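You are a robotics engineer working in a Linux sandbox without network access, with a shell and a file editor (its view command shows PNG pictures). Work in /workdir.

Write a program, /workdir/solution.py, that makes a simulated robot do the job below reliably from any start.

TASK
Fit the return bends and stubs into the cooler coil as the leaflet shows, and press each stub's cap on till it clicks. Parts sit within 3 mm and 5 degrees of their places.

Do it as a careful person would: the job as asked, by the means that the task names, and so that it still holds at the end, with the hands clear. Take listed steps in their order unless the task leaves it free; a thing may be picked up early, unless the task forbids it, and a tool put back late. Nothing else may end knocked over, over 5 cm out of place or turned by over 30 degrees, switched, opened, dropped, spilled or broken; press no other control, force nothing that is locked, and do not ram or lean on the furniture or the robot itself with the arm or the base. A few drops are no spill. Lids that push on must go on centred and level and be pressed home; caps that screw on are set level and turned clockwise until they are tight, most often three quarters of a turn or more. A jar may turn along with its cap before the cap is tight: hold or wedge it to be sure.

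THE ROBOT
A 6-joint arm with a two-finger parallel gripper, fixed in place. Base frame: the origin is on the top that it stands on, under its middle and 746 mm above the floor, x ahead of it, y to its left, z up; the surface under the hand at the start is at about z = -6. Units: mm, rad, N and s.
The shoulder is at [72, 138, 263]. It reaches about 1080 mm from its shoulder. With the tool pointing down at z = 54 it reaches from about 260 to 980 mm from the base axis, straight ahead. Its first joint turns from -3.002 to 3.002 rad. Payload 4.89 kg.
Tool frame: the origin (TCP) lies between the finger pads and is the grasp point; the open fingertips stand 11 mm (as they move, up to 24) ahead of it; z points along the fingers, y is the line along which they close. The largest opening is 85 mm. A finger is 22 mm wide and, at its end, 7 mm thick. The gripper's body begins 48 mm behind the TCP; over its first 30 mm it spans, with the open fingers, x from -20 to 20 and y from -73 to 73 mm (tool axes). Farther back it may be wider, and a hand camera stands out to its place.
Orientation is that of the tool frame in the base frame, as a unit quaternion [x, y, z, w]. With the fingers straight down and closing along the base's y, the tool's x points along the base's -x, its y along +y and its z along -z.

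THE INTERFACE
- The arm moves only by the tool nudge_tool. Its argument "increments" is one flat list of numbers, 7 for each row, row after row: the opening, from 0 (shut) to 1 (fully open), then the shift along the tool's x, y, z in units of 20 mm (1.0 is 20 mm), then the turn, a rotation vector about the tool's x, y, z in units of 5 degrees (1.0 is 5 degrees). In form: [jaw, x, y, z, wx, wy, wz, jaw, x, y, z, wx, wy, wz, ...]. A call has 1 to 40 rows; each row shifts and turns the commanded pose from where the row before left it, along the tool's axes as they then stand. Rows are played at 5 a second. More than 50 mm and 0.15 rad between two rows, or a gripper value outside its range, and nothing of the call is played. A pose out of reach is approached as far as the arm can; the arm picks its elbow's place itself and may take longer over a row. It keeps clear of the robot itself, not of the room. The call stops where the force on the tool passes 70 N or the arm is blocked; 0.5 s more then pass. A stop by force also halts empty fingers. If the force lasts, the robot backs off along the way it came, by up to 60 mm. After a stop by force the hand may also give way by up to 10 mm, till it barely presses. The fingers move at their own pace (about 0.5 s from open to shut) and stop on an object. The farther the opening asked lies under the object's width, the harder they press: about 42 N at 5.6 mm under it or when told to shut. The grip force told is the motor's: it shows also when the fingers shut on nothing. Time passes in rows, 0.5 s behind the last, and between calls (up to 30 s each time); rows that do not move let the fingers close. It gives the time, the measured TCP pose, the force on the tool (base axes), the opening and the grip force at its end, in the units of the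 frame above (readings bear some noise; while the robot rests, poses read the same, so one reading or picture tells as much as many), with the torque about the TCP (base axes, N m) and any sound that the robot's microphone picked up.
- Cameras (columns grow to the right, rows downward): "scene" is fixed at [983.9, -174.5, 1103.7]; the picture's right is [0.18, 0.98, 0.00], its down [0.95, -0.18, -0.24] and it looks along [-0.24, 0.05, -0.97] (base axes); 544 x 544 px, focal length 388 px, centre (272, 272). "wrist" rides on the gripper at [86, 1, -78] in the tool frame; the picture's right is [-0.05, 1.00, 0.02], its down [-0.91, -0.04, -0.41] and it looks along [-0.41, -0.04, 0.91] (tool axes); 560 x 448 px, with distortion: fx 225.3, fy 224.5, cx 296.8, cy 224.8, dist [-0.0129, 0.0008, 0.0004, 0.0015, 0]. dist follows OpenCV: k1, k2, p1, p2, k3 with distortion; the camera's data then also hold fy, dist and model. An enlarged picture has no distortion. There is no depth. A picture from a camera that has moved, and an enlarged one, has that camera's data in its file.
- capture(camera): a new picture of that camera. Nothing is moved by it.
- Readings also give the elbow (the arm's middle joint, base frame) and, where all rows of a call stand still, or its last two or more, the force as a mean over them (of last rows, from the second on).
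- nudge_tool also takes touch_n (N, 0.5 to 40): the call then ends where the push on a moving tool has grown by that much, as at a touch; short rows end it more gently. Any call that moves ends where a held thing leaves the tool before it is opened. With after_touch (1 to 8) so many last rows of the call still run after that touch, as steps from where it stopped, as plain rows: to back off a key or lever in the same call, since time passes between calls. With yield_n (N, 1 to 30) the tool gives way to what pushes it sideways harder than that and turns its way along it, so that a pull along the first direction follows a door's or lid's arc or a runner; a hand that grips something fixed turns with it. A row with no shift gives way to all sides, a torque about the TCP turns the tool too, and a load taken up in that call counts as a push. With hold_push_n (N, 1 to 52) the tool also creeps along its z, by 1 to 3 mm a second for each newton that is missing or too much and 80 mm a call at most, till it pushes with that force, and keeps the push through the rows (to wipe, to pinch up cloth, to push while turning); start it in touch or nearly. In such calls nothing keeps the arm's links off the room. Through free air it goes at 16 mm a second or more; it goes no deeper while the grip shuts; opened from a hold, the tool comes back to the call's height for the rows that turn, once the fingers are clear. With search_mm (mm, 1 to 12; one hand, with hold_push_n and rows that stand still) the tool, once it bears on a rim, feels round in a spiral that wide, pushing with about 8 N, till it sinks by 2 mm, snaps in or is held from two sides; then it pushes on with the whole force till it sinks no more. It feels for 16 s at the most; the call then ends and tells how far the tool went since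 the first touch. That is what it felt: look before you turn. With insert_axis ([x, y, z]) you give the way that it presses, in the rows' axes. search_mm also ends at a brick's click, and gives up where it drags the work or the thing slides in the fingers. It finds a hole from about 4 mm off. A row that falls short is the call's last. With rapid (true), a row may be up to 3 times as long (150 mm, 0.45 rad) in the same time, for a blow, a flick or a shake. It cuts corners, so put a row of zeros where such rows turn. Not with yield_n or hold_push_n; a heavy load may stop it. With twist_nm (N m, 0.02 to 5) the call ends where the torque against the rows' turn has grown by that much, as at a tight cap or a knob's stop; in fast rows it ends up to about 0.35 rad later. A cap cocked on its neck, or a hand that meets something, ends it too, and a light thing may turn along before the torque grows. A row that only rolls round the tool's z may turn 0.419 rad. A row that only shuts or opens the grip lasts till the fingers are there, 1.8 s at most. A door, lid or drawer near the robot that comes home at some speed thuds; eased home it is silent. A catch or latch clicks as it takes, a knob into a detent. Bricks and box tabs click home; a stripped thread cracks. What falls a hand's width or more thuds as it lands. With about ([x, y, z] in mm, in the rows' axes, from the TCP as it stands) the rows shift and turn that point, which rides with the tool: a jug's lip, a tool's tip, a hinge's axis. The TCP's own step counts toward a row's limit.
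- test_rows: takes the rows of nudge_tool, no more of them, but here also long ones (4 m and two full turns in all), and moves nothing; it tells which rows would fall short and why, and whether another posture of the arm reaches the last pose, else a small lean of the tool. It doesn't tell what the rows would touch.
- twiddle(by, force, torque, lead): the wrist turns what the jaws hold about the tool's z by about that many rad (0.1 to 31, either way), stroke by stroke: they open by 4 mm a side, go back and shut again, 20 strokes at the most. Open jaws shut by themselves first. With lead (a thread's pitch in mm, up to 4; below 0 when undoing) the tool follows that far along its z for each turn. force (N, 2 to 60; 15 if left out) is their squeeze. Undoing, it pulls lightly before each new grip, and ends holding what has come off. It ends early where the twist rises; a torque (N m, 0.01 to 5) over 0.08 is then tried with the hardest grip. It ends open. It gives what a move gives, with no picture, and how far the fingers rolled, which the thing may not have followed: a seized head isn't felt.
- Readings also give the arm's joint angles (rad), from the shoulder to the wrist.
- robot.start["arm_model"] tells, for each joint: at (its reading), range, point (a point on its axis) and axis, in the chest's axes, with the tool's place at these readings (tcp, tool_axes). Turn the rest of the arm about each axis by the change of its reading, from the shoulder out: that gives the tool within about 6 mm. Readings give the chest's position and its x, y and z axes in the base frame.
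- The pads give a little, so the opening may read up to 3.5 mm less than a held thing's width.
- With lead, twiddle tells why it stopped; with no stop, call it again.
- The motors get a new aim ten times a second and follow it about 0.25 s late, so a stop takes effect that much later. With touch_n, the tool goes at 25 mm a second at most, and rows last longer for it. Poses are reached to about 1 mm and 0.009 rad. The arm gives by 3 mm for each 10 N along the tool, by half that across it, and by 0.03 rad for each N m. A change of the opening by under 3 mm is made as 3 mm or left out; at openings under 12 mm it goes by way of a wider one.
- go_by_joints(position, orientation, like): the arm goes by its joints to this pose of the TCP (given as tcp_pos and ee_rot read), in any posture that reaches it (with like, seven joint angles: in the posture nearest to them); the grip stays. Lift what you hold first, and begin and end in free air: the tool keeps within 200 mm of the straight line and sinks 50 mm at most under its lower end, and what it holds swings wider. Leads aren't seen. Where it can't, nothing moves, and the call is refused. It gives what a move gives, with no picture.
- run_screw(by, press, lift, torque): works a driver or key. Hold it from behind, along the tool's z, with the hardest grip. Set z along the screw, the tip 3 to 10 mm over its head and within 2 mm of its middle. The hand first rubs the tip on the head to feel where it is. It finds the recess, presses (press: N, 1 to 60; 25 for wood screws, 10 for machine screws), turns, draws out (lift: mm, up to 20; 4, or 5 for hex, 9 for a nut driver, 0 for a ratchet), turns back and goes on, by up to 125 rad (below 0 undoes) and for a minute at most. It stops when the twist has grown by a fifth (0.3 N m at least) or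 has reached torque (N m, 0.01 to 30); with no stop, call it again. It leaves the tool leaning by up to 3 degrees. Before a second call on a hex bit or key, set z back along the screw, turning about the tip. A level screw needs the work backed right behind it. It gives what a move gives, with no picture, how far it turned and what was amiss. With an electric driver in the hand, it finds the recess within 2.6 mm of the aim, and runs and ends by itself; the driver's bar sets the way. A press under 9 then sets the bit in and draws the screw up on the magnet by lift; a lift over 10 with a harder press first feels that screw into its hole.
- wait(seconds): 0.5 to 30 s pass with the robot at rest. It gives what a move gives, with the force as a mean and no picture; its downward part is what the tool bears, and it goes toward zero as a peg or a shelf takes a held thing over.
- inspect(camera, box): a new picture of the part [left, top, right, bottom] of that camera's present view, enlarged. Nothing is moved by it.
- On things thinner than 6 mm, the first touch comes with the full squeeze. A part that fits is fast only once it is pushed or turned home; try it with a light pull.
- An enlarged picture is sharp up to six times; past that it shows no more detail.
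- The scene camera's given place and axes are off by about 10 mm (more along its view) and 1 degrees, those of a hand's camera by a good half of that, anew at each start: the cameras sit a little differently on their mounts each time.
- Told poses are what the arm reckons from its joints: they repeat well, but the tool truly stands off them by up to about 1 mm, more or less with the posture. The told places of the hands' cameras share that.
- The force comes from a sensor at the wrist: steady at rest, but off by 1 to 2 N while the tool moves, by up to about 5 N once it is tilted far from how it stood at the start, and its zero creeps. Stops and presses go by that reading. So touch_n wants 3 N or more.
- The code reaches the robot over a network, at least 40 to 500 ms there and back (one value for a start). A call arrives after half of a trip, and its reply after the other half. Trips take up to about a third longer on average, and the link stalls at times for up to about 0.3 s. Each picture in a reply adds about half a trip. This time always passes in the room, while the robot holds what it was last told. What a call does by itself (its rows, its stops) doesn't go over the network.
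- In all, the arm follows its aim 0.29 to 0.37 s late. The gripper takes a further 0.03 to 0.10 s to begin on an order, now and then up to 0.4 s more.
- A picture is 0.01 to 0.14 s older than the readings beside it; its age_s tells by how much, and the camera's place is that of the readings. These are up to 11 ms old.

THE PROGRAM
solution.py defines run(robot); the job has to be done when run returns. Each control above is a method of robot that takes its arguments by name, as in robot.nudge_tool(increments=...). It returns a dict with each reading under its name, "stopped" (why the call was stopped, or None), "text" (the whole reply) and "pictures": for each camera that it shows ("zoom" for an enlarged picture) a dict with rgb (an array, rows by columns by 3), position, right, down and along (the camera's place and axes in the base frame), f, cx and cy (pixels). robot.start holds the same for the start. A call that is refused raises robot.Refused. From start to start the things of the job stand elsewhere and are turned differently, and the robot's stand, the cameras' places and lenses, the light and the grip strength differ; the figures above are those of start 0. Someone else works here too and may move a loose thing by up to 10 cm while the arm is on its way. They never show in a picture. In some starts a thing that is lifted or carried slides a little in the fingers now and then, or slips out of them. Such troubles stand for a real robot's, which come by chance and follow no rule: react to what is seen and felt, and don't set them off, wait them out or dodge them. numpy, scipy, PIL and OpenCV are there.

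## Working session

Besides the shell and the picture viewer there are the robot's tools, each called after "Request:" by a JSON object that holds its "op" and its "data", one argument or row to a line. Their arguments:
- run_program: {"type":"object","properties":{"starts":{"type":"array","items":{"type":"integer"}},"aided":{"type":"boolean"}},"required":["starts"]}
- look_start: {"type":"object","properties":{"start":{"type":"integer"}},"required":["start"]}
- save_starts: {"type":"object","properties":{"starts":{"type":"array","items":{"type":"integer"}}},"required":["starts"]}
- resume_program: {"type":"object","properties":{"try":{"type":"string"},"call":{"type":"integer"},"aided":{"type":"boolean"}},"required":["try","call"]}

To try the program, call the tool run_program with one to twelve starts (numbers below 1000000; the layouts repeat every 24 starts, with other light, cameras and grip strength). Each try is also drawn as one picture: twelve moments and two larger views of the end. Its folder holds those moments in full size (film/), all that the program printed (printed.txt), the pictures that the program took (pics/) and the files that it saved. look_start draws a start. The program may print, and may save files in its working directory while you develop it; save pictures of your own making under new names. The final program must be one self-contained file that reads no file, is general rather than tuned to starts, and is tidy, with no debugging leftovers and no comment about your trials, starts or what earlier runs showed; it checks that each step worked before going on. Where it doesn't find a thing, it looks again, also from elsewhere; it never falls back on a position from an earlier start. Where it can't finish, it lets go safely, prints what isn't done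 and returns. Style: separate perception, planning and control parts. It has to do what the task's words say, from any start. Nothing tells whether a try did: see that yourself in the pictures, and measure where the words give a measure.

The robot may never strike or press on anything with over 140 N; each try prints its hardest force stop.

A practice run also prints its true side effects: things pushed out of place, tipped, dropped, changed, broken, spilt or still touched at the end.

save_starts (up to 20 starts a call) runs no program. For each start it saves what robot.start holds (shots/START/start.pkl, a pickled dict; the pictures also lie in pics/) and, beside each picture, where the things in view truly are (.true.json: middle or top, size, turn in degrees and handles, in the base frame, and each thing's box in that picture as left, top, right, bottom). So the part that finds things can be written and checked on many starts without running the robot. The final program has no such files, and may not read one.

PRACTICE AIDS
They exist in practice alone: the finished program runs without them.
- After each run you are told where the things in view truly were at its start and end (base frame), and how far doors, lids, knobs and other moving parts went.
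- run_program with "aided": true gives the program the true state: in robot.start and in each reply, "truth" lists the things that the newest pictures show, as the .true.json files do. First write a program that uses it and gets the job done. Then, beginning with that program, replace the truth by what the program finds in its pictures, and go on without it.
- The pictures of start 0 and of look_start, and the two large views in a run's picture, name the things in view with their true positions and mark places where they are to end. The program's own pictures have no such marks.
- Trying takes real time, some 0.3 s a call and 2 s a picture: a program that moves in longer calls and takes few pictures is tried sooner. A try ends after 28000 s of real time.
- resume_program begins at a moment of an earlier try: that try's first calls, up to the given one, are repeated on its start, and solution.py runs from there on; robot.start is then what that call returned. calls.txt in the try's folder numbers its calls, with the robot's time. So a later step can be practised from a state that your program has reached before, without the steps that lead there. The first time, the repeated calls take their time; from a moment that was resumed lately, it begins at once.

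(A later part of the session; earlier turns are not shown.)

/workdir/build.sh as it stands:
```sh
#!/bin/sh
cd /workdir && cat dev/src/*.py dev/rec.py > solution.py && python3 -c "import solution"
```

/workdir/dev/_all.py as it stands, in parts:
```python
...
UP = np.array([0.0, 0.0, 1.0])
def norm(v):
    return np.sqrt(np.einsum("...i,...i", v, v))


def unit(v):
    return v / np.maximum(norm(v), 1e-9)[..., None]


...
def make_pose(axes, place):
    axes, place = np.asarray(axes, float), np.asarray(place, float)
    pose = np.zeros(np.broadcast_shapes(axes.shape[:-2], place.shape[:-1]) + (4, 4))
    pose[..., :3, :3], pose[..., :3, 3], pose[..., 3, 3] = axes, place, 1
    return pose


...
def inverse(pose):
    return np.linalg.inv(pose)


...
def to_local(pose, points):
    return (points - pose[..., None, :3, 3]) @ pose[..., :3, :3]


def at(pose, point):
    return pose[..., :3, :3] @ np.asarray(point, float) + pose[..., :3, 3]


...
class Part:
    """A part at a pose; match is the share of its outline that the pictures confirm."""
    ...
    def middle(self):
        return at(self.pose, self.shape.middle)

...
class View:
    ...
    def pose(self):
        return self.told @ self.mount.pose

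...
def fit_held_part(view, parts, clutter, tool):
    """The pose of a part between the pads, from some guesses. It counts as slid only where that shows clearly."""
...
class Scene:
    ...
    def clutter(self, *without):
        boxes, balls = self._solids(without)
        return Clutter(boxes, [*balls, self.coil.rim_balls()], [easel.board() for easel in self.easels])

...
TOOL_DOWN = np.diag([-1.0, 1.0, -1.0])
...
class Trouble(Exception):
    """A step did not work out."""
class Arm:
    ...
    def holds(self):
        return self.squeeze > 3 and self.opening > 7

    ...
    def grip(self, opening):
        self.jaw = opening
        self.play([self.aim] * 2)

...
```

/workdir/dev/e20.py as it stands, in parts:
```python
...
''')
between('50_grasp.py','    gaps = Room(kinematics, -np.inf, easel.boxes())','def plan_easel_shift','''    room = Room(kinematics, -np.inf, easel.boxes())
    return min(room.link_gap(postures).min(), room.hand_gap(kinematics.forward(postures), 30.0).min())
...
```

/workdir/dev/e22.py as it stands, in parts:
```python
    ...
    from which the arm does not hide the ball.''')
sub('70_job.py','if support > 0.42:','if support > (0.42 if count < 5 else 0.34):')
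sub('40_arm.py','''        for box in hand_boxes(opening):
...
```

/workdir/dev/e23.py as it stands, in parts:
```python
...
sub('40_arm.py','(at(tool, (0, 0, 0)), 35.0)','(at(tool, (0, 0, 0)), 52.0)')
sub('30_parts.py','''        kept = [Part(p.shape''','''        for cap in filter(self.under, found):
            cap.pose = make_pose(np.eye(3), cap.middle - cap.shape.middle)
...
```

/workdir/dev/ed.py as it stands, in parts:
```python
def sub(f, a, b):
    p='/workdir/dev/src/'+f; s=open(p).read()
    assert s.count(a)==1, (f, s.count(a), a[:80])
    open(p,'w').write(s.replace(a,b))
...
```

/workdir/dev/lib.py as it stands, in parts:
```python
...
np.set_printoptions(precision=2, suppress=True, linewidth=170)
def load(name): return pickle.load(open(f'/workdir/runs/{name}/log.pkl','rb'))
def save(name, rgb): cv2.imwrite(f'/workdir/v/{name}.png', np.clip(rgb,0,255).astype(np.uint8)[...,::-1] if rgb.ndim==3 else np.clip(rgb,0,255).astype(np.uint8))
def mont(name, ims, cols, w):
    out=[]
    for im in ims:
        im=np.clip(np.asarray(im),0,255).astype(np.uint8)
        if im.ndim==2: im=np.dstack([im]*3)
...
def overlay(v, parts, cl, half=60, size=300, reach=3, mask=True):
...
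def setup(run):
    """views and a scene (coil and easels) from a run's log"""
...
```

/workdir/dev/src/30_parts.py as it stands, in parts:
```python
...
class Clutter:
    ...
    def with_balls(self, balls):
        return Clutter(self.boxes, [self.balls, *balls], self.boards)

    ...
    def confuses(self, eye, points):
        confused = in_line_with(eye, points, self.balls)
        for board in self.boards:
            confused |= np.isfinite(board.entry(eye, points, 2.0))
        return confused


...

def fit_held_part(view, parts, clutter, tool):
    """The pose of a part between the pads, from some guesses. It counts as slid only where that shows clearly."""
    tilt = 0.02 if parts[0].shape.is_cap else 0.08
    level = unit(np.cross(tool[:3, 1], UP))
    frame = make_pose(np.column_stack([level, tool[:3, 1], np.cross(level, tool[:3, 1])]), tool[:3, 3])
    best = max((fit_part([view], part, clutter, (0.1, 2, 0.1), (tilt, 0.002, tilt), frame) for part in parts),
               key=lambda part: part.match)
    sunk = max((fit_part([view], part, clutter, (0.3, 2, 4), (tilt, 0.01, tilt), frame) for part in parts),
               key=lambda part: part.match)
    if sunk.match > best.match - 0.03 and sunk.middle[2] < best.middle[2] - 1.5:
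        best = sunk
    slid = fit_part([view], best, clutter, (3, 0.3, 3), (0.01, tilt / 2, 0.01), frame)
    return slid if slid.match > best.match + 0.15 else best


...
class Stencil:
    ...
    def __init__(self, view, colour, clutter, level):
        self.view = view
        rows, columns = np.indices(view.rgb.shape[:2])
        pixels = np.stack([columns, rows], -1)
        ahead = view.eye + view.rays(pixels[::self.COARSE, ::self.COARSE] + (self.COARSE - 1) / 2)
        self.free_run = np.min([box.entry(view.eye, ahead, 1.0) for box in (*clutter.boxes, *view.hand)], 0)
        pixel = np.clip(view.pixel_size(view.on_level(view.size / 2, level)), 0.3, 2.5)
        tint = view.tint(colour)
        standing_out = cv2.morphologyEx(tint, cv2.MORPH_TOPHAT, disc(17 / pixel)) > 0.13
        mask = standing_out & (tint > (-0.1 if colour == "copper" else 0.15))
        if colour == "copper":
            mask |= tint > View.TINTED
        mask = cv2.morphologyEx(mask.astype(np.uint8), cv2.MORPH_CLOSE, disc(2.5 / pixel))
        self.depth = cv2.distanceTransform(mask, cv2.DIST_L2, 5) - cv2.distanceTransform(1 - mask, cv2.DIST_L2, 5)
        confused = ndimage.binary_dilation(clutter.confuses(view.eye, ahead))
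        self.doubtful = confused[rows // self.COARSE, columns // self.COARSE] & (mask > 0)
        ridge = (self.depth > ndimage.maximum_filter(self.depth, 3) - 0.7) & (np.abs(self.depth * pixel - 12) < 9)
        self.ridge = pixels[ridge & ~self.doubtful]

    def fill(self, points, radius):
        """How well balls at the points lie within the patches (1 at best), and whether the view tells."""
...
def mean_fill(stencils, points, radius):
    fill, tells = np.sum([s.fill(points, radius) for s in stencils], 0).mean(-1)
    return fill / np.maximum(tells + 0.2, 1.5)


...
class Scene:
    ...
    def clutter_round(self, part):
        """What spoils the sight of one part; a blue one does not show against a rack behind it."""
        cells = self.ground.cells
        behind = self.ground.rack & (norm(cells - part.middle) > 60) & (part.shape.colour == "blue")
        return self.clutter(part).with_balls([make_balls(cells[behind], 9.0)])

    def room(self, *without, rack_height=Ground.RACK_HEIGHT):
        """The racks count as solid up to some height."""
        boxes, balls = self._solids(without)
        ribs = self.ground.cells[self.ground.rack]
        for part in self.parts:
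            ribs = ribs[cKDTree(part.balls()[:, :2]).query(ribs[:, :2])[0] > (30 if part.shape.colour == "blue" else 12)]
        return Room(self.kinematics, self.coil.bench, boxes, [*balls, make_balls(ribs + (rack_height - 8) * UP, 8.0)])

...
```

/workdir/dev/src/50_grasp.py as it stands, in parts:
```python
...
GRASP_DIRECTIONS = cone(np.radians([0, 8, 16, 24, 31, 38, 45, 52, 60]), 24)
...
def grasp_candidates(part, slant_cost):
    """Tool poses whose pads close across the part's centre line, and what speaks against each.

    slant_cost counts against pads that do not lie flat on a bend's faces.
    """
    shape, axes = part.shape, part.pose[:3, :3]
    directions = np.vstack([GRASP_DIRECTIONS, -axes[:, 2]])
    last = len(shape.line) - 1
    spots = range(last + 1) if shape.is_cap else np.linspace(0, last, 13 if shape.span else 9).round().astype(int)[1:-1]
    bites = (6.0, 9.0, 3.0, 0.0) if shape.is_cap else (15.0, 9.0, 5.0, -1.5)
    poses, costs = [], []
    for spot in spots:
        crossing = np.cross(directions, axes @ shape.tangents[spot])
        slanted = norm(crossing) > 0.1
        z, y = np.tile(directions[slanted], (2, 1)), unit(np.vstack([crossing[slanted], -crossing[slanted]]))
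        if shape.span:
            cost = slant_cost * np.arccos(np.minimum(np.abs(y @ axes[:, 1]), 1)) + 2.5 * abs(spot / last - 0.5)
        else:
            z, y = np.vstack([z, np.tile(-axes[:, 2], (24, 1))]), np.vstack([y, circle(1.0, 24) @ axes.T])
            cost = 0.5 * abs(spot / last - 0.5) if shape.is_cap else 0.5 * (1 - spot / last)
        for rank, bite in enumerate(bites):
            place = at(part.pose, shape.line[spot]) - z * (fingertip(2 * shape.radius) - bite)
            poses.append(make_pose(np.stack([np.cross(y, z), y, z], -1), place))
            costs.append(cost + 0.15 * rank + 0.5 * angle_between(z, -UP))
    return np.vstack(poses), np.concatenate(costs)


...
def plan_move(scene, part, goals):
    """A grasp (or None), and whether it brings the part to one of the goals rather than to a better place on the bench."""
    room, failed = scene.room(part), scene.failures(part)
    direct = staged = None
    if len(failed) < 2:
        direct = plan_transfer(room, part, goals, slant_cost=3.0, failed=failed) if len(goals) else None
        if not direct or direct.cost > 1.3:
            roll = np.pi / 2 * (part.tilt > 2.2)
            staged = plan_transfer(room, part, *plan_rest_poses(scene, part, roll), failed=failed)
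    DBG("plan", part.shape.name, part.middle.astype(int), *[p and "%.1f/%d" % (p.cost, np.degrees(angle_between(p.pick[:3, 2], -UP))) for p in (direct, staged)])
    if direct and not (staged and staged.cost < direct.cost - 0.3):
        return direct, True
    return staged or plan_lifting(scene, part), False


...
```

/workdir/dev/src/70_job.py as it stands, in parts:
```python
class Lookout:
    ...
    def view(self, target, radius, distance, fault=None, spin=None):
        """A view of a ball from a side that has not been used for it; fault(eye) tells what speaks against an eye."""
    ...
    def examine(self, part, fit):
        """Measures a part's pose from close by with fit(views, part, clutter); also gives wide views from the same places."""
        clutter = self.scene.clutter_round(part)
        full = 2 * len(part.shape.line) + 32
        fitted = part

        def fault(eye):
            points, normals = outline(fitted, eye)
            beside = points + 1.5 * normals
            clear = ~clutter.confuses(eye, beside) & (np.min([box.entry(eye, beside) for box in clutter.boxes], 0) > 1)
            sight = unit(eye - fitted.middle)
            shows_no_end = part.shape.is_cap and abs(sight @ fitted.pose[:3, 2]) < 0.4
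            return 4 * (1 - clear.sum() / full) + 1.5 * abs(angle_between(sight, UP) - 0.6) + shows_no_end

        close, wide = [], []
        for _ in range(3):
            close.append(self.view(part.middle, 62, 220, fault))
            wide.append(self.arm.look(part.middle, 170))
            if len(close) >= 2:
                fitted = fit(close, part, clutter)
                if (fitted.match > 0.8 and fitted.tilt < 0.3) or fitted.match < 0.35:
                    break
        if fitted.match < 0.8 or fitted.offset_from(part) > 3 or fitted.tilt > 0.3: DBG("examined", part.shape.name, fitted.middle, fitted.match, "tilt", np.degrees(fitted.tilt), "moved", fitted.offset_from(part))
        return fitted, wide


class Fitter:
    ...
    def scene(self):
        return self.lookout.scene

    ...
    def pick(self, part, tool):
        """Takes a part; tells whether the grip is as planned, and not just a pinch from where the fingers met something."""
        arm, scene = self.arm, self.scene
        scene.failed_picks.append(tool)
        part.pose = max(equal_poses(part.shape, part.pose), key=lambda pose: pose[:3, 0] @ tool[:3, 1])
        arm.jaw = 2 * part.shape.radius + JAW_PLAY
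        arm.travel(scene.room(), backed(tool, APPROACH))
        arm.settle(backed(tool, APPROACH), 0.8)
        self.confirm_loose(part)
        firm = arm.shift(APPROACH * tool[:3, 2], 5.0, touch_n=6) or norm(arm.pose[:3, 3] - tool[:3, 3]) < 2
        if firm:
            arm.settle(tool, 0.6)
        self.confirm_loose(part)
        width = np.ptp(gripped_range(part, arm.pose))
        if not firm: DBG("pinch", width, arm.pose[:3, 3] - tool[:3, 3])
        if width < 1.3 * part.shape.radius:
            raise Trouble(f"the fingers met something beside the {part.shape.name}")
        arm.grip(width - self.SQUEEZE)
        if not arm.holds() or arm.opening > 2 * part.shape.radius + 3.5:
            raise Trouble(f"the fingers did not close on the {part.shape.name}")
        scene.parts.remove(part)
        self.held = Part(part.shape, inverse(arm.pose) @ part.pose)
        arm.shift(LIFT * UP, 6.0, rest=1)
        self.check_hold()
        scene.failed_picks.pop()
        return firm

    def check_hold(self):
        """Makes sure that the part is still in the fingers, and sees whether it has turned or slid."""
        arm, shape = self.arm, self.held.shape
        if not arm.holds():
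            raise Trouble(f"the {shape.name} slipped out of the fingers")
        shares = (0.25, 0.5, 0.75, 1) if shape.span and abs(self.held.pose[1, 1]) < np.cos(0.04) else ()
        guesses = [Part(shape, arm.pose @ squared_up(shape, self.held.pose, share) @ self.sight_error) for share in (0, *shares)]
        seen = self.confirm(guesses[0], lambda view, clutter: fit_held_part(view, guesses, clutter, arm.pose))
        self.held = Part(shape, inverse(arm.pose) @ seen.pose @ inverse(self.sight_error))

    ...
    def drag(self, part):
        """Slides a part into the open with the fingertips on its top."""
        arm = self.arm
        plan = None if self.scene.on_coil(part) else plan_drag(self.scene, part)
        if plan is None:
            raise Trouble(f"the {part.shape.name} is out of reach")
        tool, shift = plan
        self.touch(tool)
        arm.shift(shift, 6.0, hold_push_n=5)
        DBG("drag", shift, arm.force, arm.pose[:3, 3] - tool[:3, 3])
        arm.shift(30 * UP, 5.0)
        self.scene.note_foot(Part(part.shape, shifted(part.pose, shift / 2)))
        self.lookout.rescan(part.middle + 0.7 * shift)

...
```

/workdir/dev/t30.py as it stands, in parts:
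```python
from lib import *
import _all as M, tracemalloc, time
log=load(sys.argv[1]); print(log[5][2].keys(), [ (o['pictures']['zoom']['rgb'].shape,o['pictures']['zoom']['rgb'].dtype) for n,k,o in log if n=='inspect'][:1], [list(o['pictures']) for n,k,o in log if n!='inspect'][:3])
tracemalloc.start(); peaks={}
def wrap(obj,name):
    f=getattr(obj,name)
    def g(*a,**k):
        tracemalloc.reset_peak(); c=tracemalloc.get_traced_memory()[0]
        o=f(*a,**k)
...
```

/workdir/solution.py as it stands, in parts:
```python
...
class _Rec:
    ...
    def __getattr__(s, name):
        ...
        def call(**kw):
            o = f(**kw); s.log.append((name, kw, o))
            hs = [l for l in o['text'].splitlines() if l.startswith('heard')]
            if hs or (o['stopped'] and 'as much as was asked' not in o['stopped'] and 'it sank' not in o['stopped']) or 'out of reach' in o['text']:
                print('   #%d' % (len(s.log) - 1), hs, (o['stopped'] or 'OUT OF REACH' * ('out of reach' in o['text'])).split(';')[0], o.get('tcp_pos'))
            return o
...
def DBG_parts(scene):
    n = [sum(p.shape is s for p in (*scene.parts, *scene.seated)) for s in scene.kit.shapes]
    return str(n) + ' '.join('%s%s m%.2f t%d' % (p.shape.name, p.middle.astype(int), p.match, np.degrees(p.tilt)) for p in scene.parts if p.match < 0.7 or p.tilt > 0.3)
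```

```bash
cd /workdir && grep -n "^class Coil" -A48 dev/src/00_head.py | cut -d- -f2- | head -50; sed -n '/^class Shape/,$p' dev/src/00_head.py
```

```text
152:class Coil:
    """The coil. Its frame lies in the middle of the socket rims, the IN socket at -x, -y.

    The sizes here and those of the parts hold for a pitch of 50 mm and scale with it.
    """

    PITCH = 50.0
    COLUMNS, ROWS = 5, 4
    GRID = np.array([(i - 2, j - 1.5, 0) for j in range(4) for i in range(5)])
    INLET, OUTLET = 0, 4
    MOUTH_RADIUS = 9.5
    SOCKET_HEIGHT = 20.0
    SEAT_DEPTH = 12.0
    HEIGHT = 95.3

    def __init__(self, x, y, z, yaw, pitch):
        self.values = np.array([x, y, z, yaw, pitch])
        self.pose = make_pose(turn(2, yaw), [x, y, z])
        self.scale = pitch / self.PITCH
        self.sockets = to_base(self.pose, self.GRID * pitch)
        self.plate = z - self.SOCKET_HEIGHT * self.scale
        self.bench = z - self.HEIGHT * self.scale

    def boxes(self):
        s = self.scale
        return [Box(self.pose, np.array([-127, -105, -self.HEIGHT]) * s, np.array([127, 102, -self.SOCKET_HEIGHT]) * s),
                Box(self.pose, np.array([-142, -110, -self.HEIGHT]) * s, np.array([142, 107, 14 - self.HEIGHT]) * s)]

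    def balls(self):
        return make_balls(self.sockets[:, None] - np.outer([8, 14], UP) * self.scale, 10.5 * self.scale)

    def rim_balls(self):
        return make_balls(self.sockets - 2 * UP, 11.3 * self.scale)


class Leaflet:
    """A leaflet on its easel. Its frame lies mid-way along its foot; lengths are shares of its width."""

    LEAN, LENGTH, DEPTH = np.radians(30), 0.73, 0.47
    USUAL_WIDTH = 420.0
    PLAN_PITCH = 0.0583
    PLAN = np.array([0.2996, 0.1663, 0]) + Coil.GRID * PLAN_PITCH
    LONG_STUB_TOPS = np.array([[-0.177, 0.209, 0], [0.034, 0.182, 0]])

    def __init__(self, x, y, z, yaw, width):
        self.values = np.array([x, y, z, yaw, width])
        self.width = width
        self.pose = make_pose(turn(2, yaw), [x, y, z])
        self.sheet = self.pose @ make_pose(turn(0, np.pi / 2 - self.LEAN), [0, 0, 0])
class Shape:
    """A kind of part: a round body along a centre line. Its frame lies under its middle, z up.

    A cap has its full radius only at the brim of its closed top.
    """

    CAP_BODY = 0.9

    def __init__(self, name, colour, count, radius, height, span=0.0, corner=0.0):
        self.name, self.colour, self.count = name, colour, count
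        self.radius, self.height, self.span = radius, height, span
        self.is_cap, self.is_stub = colour != "copper", colour == "copper" and not span
        self.middle = height / 2 * UP
        knots = np.outer([0, height], UP)
        if span:
            a = np.linspace(0, np.pi / 2, 40)
            arc = [span / 2 - corner, 0, height - radius - corner] + corner * np.column_stack([np.cos(a), 0 * a, np.sin(a)])
            half = np.vstack([[span / 2, 0, 0], arc])
            knots = np.vstack([half * [-1, 1, 1], half[::-1]])
        run = np.concatenate([[0], np.cumsum(norm(np.diff(knots, axis=0)))])
        along = np.linspace(0, run[-1], 2 * max(int(run[-1] / 5), 3) + 1)
        self.line = np.column_stack([np.interp(along, run, k) for k in knots.T])
        self.tangents = unit(np.gradient(self.line, axis=0))
        self.radii = radius * np.where(self.is_cap & (along < run[-1]), self.CAP_BODY, 1)
        self.curved = norm(np.gradient(self.tangents, axis=0)) > 0.05
        inner = np.minimum(along, run[-1] - along) > 0.6 * radius
        self.balls = make_balls(self.line[inner], radius)
        rings = self.radii[:, None, None] * circle(1.0, 24)
        across = np.cross([0, 1, 0], self.tangents)
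        self.skin = (self.line[:, None] + across[:, None] * rings[..., :1] + rings * [0, 1, 0]).reshape(-1, 3)


class Kit:
    """The parts that go into a coil of some scale."""

    def __init__(self, scale):
        tube, corner = 8.0 * scale, 25.0 * scale
        self.long_bend = Shape("long bend", "copper", 3, tube, 55 * scale, Coil.PITCH * np.sqrt(2) * scale, corner)
        self.short_bend = Shape("short bend", "copper", 6, tube, 55 * scale, Coil.PITCH * scale, corner)
        self.long_stub = Shape("long stub", "copper", 1, tube, 90 * scale)
        self.short_stub = Shape("short stub", "copper", 1, tube, 60 * scale)
        self.red_cap = Shape("red cap", "red", 1, 10.8 * scale, 16 * scale)
        self.blue_cap = Shape("blue cap", "blue", 1, 10.8 * scale, 16 * scale)
        self.shapes = [self.long_bend, self.short_bend, self.long_stub, self.short_stub, self.red_cap, self.blue_cap]


class Part:
    """A part at a pose; match is the share of its outline that the pictures confirm."""

    def __init__(self, shape, pose, match=1.0):
        self.shape, self.pose, self.match = shape, pose, match

    @property
    def middle(self):
        return at(self.pose, self.shape.middle)

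    @property
    def tilt(self):
        return angle_between(self.pose[:3, 2], UP)

    @property
    def foot(self):
        return to_base(self.pose, self.shape.skin)[:, 2].min()

    @property
    def top(self):
        return at(self.pose, self.shape.height * UP)

    def balls(self):
        return moved_balls(self.pose, self.shape.balls)

    def flipped(self):
        return Part(self.shape, self.pose @ make_pose(turn(0, np.pi), self.shape.height * UP), self.match)

    def overlaps(self, other, within=10.0):
        return cKDTree(self.balls()[:, :3]).query(other.balls()[:, :3])[0].min() < within

    def offset_from(self, other):
        """The farthest that its centre line lies from another part's, whichever way round."""
        a, b = to_base(self.pose, self.shape.line), to_base(other.pose, self.shape.line)
        return min(norm(a - b).max(), norm(a - b[::-1]).max())
```

```bash
cd /workdir && for r in runs/02[123]*; do grep -A4 "plan .*stub" $r/dbg.txt | grep -E "feel|felt|confirm" | tr '\n' ' ' | sed "s|^|$(basename $r) |" | cut -c1-330; echo; done | grep .; echo; cat runs/02[123]*/dbg.txt | grep -c " feel "; cat runs/02[123]*/dbg.txt | grep -c " plan "
```

```text
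021_start13 #615 confirm 0.75 61 [0.87, -0.16, 3.21] 
021_start15 #574 confirm 0.64 98 [-0.39, 0.51, -0.03] #576 confirm 0.69 98 [-0.64, 0.36, -0.33] #579 confirm 0.64 59 [-0.04, 0.6, -0.01] #582 confirm 0.84 48 [-4.66, 0.07, 0.41] 
021_start18 #479 confirm 0.59 38 [-0.04, 0.94, -0.01] #524 confirm 0.67 52 [-0.02, -0.16, -0.01] 
021_start19 #798 confirm 0.66 46 [-0.02, -1.07, -0.02] #838 confirm 0.58 26 [-0.01, -0.09, -0.01] #842 feel 6.43 #844  felt [3.07, -1.62, -1.77] 
021_start20 #627 confirm 0.69 78 [-0.48, -0.04, -0.06] #634 confirm 0.67 78 [-0.11, -0.01, -0.0] #637 confirm 0.64 39 [-0.03, 0.5, -0.01] #644 feel 7.35 #743 confirm 0.82 33 [-0.23, 0.29, 1.09] #750 feel 10.65 #752  felt [2.7, -2.12, -0.15] 
021_start21 #582 confirm 0.87 49 [-4.39, -0.37, 0.02] #585 feel 10.55 #587  felt [3.73, -0.38, -0.65] #645 confirm: unseen #753 confirm 0.89 49 [-2.91, -0.26, -0.2] #758 feel 6.73 #760  felt [1.08, 0.55, -1.77] #906 confirm 0.89 50 [-3.72, -0.38, 0.61] #913 feel 10.03 #915  felt [2.86, -1.79, -0.67] #985 confirm 0.89 51 [-4.2, -
021_start22 #548 feel 8.21 #550  felt [-2.78, 0.52, -1.29] #586 feel 8.21 #588  felt [-1.1, -1.71, -1.09] #613 confirm 0.0 42 [0.0, 0.0, 0.0] 
021_start23 #521 confirm 0.69 98 [0.11, -1.16, 0.12] #526 confirm 0.7 59 [-2.07, 0.39, 0.53] #529 confirm 0.87 45 [-3.05, -0.2, 0.38] #536 feel 8.73 #573 confirm 0.69 28 [-0.02, -0.23, -0.01] 
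021_start3 #1000 confirm 0.75 102 [-2.26, -0.57, 0.04] #1331 confirm 0.66 26 [-0.02, 0.21, -0.01] 
021_start8 #566 confirm 0.65 49 [-0.04, 0.79, -0.03] #597 confirm 0.0 46 [0.0, -0.0, -0.0] 
022_start103 #538 confirm 0.69 98 [0.39, 0.25, 0.18] #543 confirm 0.83 58 [-2.03, -0.32, 0.18] #546 confirm 0.88 45 [-4.94, -0.5, 0.13] #553 feel 9.67 
022_start104 #593 confirm 0.9 50 [-3.82, -0.09, 0.45] #600 feel 10.1 #602  felt [-0.37, 3.47, -1.7] 
022_start110 #550 confirm 0.67 37 [0.03, 0.04, 0.01] #558 feel 6.98 #560  felt [-0.56, -0.3, -1.32] 
022_start114 #521 confirm 0.68 50 [-0.02, -0.46, -0.01] 
022_start116 #1365 confirm 0.64 78 [-0.14, -0.17, 0.07] #1368 confirm 0.69 78 [-0.21, -0.28, 0.15] #1444 confirm 0.69 22 [0.01, 0.06, 0.0] 
022_start117 #660 confirm: unseen #663 confirm 0.66 22 [-0.01, -0.55, -0.02] #667 feel 7.54 #669  felt [0.22, -0.83, -1.46] #699 confirm 0.87 48 [-5.0, 0.5, 0.19] #702 feel 9.97 #704  felt [5.36, -2.31, -1.53] 
023_start100 #475 confirm 0.81 59 [-2.03, 0.42, 0.53] #482 feel 6.9 #484  felt [-3.24, 1.69, -2.6] #519 confirm 0.5 12 [0.0, 1.26, 0.0] #523 feel 7.09 #525  felt [1.11, 2.54, -1.11] 
023_start101 #549 confirm 0.85 47 [-4.8, 0.57, 0.36] #553 feel 10.06 #555  felt [3.98, -1.91, -1.24] 
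023_start102 #492 confirm 0.62 98 [-0.34, -0.07, -0.02] #501 confirm 0.84 57 [-3.45, -0.73, 0.52] #511 feel 9.23 #513  felt [3.27, -0.62, -1.47] #547 confirm 0.64 37 [0.01, 1.37, -0.01] #551 confirm 0.64 26 [-0.01, -1.56, 0.01] 
023_start109 #528 confirm 0.7 27 [0.01, 0.48, 0.02] #607 confirm 0.68 16 [-0.0, -0.02, -0.0] 
023_start111 #861 confirm 0.67 98 [0.19, 1.1, 0.12] #864 confirm 0.8 98 [-1.96, 1.66, -0.06] 
023_start115 #468 confirm 0.88 45 [-3.71, -1.06, 0.12] #473 feel 8.69 #475  felt [5.63, 0.7, -2.71] #495 confirm 0.68 78 [0.66, 0.73, 0.23] #501 confirm 0.85 31 [1.96, -0.11, -0.49] #541 confirm 0.68 12 [-0.01, -0.69, -0.01] 
023_start117 #652 confirm: unseen #655 confirm 0.41 24 [-0.01, -0.04, -0.01] #662 feel 6.48 #664  felt [0.35, -0.77, -1.72] #698 confirm 0.8 61 [-0.14, -0.48, 10.25] 
023_start96 #510 feel 8.49 #512  felt [-3.46, 0.12, -0.11] #547 confirm 0.67 52 [-0.02, -0.2, -0.01] 
023_start97 #643 confirm 0.67 15 [0.02, -0.36, 0.01] #646 confirm 0.62 15 [0.01, 0.31, 0.01] 
023_start98 #526 confirm 0.69 30 [-0.02, -0.29, -0.01] #562 confirm 0.68 102 [-1.61, -0.4, 0.21] #571 confirm 0.89 49 [-5.06, 0.59, 0.57] #578 feel 10.48 #580  felt [5.48, -1.76, 9.18] 

89
524
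```

```bash
cd /workdir/dev && cat > t31.py <<'E'
from lib import *
for run,a,b in [('023_start98',556,580),('023_start101',535,555),('023_start115',456,475)]:
    log=None; log=load(run); print(run)
    for i in range(a,b+1):
        n,kw,o=log[i]
        if 'ee_rot' in o: pose=make_pose(Rotation.from_quat(o['ee_rot']).as_matrix(),o['tcp_pos']); op=o['opening']; g=o['gripper_force']
        if n=='inspect' and i>a:
            for t in o['truth']:
                if 'stub' in t['name'] and norm(t['centre']-pose[:3,3])<60: print(i,op,g,'tool z',pose[:3,2],'x',pose[:3,0],'in tool',to_local(pose,np.array([t['centre']]))[0],t['name'],t.get('tilt'), t['centre'])
print(t)
E
OMP_NUM_THREADS=1 python t31.py
```

```text
023_start98
565 27.5 0.2 tool z [ 0.   -0.01 -1.  ] x [-0.97  0.26 -0.01] in tool [ 0.66  0.92 42.39] long copper stub 0 [969.0, -108.0, 42.0]
568 15.5 18.1 tool z [ 0. -0. -1.] x [-0.97  0.26 -0.  ] in tool [ 0.65  0.25 43.  ] long copper stub 0 [969.0, -108.0, 65.0]
571 15.5 17.6 tool z [-0.01 -0.01 -1.  ] x [-0.87  0.49  0.  ] in tool [ 0.27  0.99 43.49] long copper stub 1 [811.0, -271.0, 148.0]
023_start101
543 26.6 0.1 tool z [ 0.01 -0.01 -1.  ] x [-0.97  0.26 -0.01] in tool [-0.01  0.83 41.4 ] long copper stub 0 [970.0, -34.0, 42.0]
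546 14.8 18.1 tool z [ 0.01 -0.01 -1.  ] x [-0.97  0.26 -0.01] in tool [-0.15  0.66 41.8 ] long copper stub 0 [970.0, -34.0, 66.0]
549 14.8 18.0 tool z [-0.  0. -1.] x [-0.86  0.5   0.  ] in tool [-0.22  0.13 41.3 ] long copper stub 1 [823.0, -256.0, 146.0]
023_start115
462 27.5 0.1 tool z [-0.01  0.   -1.  ] x [-0.97 -0.26  0.01] in tool [-0.4   0.28 40.3 ] long copper stub 0 [454.0, 218.0, 44.0]
465 14.8 19.2 tool z [-0.01  0.   -1.  ] x [-0.97 -0.26  0.01] in tool [-0.45  0.06 40.8 ] long copper stub 0 [454.0, 218.0, 67.0]
468 14.8 19.0 tool z [-0.02 -0.01 -1.  ] x [-1.    0.    0.02] in tool [-0.39  0.12 40.6 ] long copper stub 1 [629.0, 73.0, 149.0]
{'name': 'bend rack', 'centre': [464.0, 158.0, 5.0], 'size': [204.0, 200.0, 17.0], 'yaw': 126.0, 'tilt': 0, 'foot_top_z': [-3.0, 14.0]}
```

```bash
cd /workdir/dev && cat > t32.py <<'E'
from lib import *
import _all as M
ims=[]
for run,ks in [('023_start98',(568,571)),('023_start101',(549,)),('023_start115',(468,))]:
    log=V=None; log,V,sc=setup(run)
    for k in ks:
        v=V[k]; t=[t for t in v.truth if t['name']=='long copper stub'][0]
        sh=sc.kit.long_stub; c=at(v.tool,[0,0,to_local(v.tool,np.array([t['centre']]))[0][2]])
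        p=Part(sh,make_pose(v.tool[:3,:3]@TOOL_DOWN,c+v.tool[:3,2]*sh.height/2)); cl=sc.clutter()
        f=fit_held_part(v,[p],cl,v.tool); print(run,k,(inverse(v.tool)@f.pose-inverse(v.tool)@p.pose)[:3,3],f.match)
        ims+=overlay(v,[p],cl,35,400,3)
mont('s1',ims,4,400)
E
OMP_NUM_THREADS=1 python t32.py
```

```text
023_start98 568 [ 0.02 -0.03  0.01] 0.75
023_start98 571 [-5.1   0.32  0.73] 0.8947368421052632
023_start101 549 [-5.41  0.15  0.29] 0.8461538461538461
023_start115 468 [-0.02  0.57 -0.01] 0.625
```

View /workdir/v/s1.png

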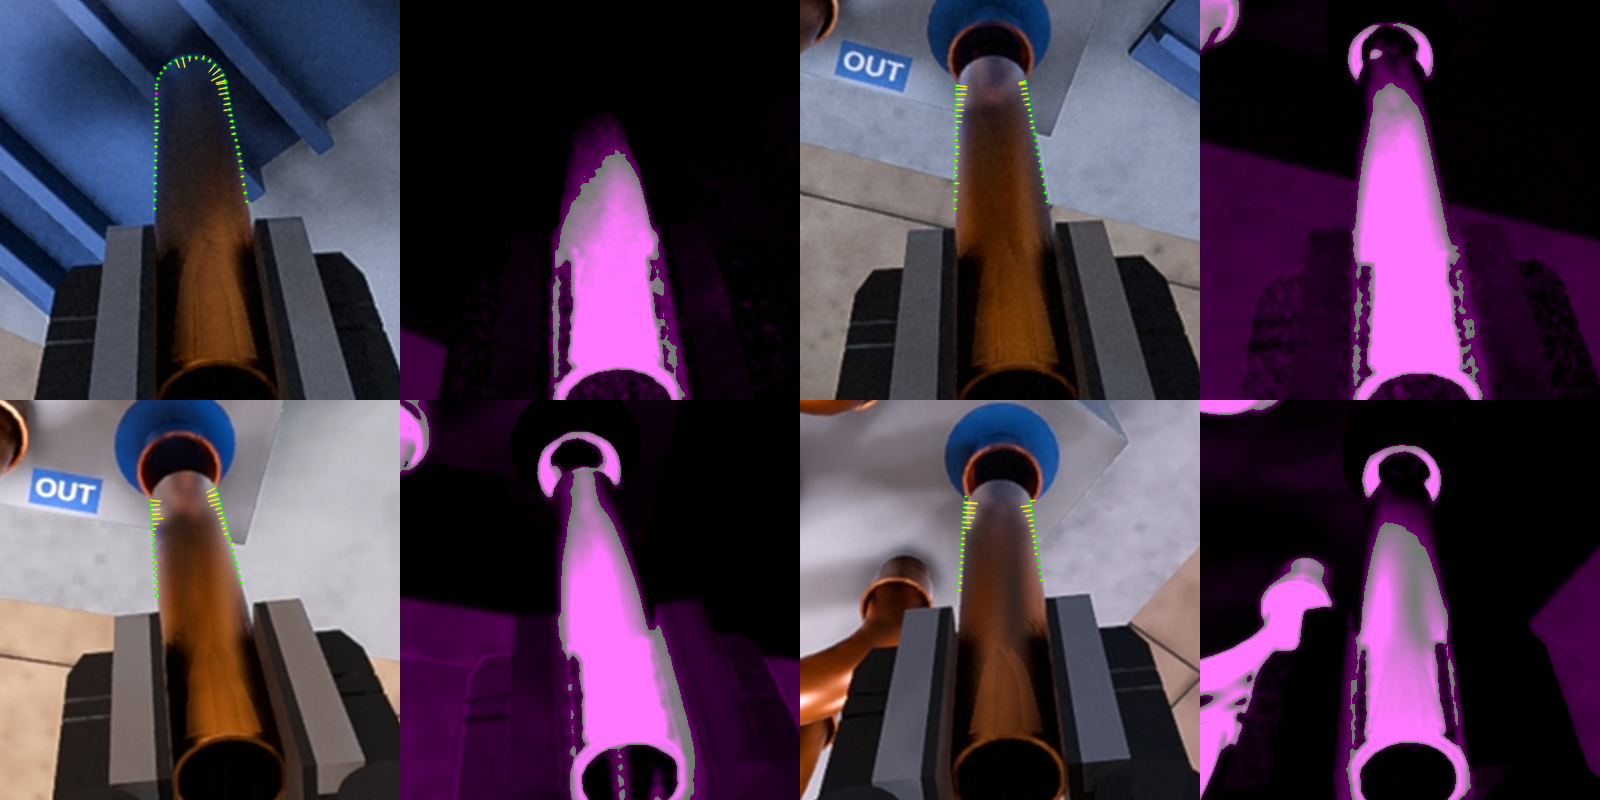

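```bash
cd /workdir/dev && cat > e24.py <<'E'
from ed import *
sub('30_parts.py','ndimage.binary_dilation(clutter.confuses(view.eye, ahead))','ndimage.binary_dilation([clutter.confuses(view.eye, row) for row in ahead])')
sub('30_parts.py','np.sum([s.fill(points, radius) for s in stencils], 0).mean(-1)','sum(np.mean(s.fill(points, radius), -1) for s in stencils)')
sub('30_parts.py','def fit_held_part(','''def far_end(part, eye):
    """Balls round the far end of a stub that points away from an eye: it mirrors what lies behind it."""
    balls = part.balls() + [0, 0, 0, 3]
    depths = (balls[:, :3] - part.middle) @ unit(part.middle - eye)
    return balls[part.shape.is_stub & (depths > 0.28 * part.shape.height)]


def fit_held_part(''')
sub('70_job.py','''        clutter = self.scene.clutter_round(part)
        count =''','''        clutter = self.scene.clutter_round(part).with_balls([far_end(part, view.eye)])
        count =''')
sub('70_job.py','arm.grip(width - self.SQUEEZE)','arm.grip(min(width, 2 * part.shape.radius) - self.SQUEEZE)')
sub('70_job.py','''        if not arm.holds():
            raise Trouble(f"the {shape.name} slipped''','''        if not arm.holds() and arm.opening > 7:
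            arm.grip(arm.opening - self.SQUEEZE - 1)
        if not arm.holds():
            raise Trouble(f"the {shape.name} slipped''')
sub('50_grasp.py','''    directions = np.vstack([GRASP_DIRECTIONS, -axes[:, 2]])''','''    leaning = unit(-UP - np.outer(np.tan(np.radians([20, 27, 31, 35, 45])), axes[:, 2] * [1, 1, 0]))
    directions = np.vstack([GRASP_DIRECTIONS, leaning, -axes[:, 2]])''')
sub('50_grasp.py','''    direct = staged = None
''','''    room.bench = np.clip(part.foot, room.bench - 2, room.bench)
    direct = staged = None
''')
E
python e24.py; grep -n "bench" src/40_arm.py | head -20
cat > rec.py <<'E'


import pickle as _pickle, time as _time, traceback as _tb, sys as _sys, resource as _res
class _Rec:
    def __init__(s, robot):
        s._r = robot; s.start = robot.start; s.Refused = robot.Refused; s.f = open('log.pkl', 'wb'); s.n = -1; s.put(('start', {}, robot.start))
    def put(s, e):
        _pickle.dump(e, s.f); s.f.flush(); s.n += 1
    def __getattr__(s, name):
        f = getattr(s._r, name)
        def call(**kw):
            o = f(**kw); s.put((name, kw, o))
            hs = [l for l in o['text'].splitlines() if l.startswith('heard')]
            if hs or (o['stopped'] and 'as much as was asked' not in o['stopped'] and 'it sank' not in o['stopped']) or 'out of reach' in o['text']:
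                print('   #%d' % s.n, hs, (o['stopped'] or 'OUT OF REACH' * ('out of reach' in o['text'])).split(';')[0], o.get('tcp_pos'))
            return o
        return call
_run = run
_REC = [None]
def DBG(*a):
    print('#%d' % _REC[0].n, *[np.round(x, 2).tolist() if isinstance(x, (np.ndarray, float, np.floating)) else x for x in a])
def run(robot):
    r = _REC[0] = _Rec(robot); t = _time.process_time(); out = _sys.stdout
    with open('dbg.txt', 'w') as f:
        import builtins; p = builtins.print; globals()['print'] = lambda *a: p(*a, file=f, flush=True)
        try: _run(r)
        except Exception: print(_tb.format_exc()); p('CRASH')
        finally:
            print('cpu', round(_time.process_time() - t), 'calls', r.n, 'MB', _res.getrusage(_res.RUSAGE_SELF).ru_maxrss >> 10)
def DBG_parts(scene):
    n = [sum(p.shape is s for p in (*scene.parts, *scene.seated)) for s in scene.kit.shapes]
    return str(n) + ' '.join('%s%s m%.2f t%d' % (p.shape.name, p.middle.astype(int), p.match, np.degrees(p.tilt)) for p in scene.parts if p.match < 0.7 or p.tilt > 0.3)
E
python - <<'E'
s=open('lib.py').read()
s=s.replace("def load(name): return pickle.load(open(f'/workdir/runs/{name}/log.pkl','rb'))","""def load(name):
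    f=open(f'/workdir/runs/{name}/log.pkl','rb'); out=[pickle.load(f)]
    if isinstance(out[0],list): return out[0]
    while True:
        try: out.append(pickle.load(f))
        except Exception: return out""")
open('lib.py','w').write(s)
E
sed -i 's/cl=sc.clutter()/cl=sc.clutter().with_balls([far_end(p,v.eye)])/' t32.py; OMP_NUM_THREADS=1 python t32.py;  OMP_NUM_THREADS=1 python t30.py 023_start96 150
```

```text
135:    """What the robot has to keep clear of: the bench, boxes, and balls (x, y, z, radius).
140:    def __init__(self, kinematics, bench, boxes=(), balls=(), heading=None):
141:        self.kinematics, self.bench, self.heading = kinematics, bench, heading
147:    def distance(self, points, bench=True, balls=True):
148:        d = points[..., 2] - self.bench if bench else np.full(points.shape[:-1], 1e3)
163:            corner_gaps = self.distance(to_base(frames, box.corners()), bench=index > 1, balls=False)
179:        """For each tool pose, the least gap between the hand and the room; for the fingers, the bench does not count."""
182:            gaps = np.minimum(gaps, self.distance(to_base(tools, box.corners()), bench=index > 7, balls=False).min(1))
193:        """For each tool pose, how high the hand's lowest corner is over the bench."""
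195:        return to_base(tools, corners)[..., 2].min(1) - self.bench
308:        heights, clear = np.full(len(spots), self.room.bench + 25), np.zeros(len(spots), bool)
345:    """How bad a fall from these places would be: the bench ends close before the coil; coil and racks are cramped."""
347:    scatter = 30 + 0.6 * (places[:, 2] - scene.coil.bench)
023_start98 568 [ 0.02  0.92 -0.01] 0.7948717948717948
023_start98 571 [-0.01  0.36 -0.  ] 0.8235294117647058
023_start101 549 [-0.02  0.1  -0.01] 0.7931034482758621
023_start115 468 [-0.02  0.47 -0.01] 0.7857142857142857
dict_keys(['stopped', 'text', '1.97 times; it has an f, cx and cy of its own', 'truth', 'pictures']) [((544, 544, 3), dtype('uint8'))] [['scene', 'wrist'], [], []]
replayed to 151
{'way': (60, 60), 'find_coil': (58, 27), 'plan_viewpoint': (75, 60), 'fit_coil_and_mount': (54, 27), 'find_easel': (90, 86), 'find_leaflet': (26, 15), 'Stencil': (174, 160), 'guess_parts': (188, 166), 'update': (102, 98), 'plan_move': (36, 17), 'plan_placing': (18, 18)}
```

```bash
cd /workdir && ./build.sh && rm -rf runs/021* runs/022* && cd dev && OMP_NUM_THREADS=1 timeout 500 python mock.py 9 12 2>&1 | tail -8
```

```text
== 9 w414 695s cpu40 SHIFT0 [ 7.  20.8 -0.1]g | All parts are fitted.
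== 12 w439 628s cpu33 plan long bend [1070  -32   22] 1.8/30 1.5/30 | All parts are fitted.
```

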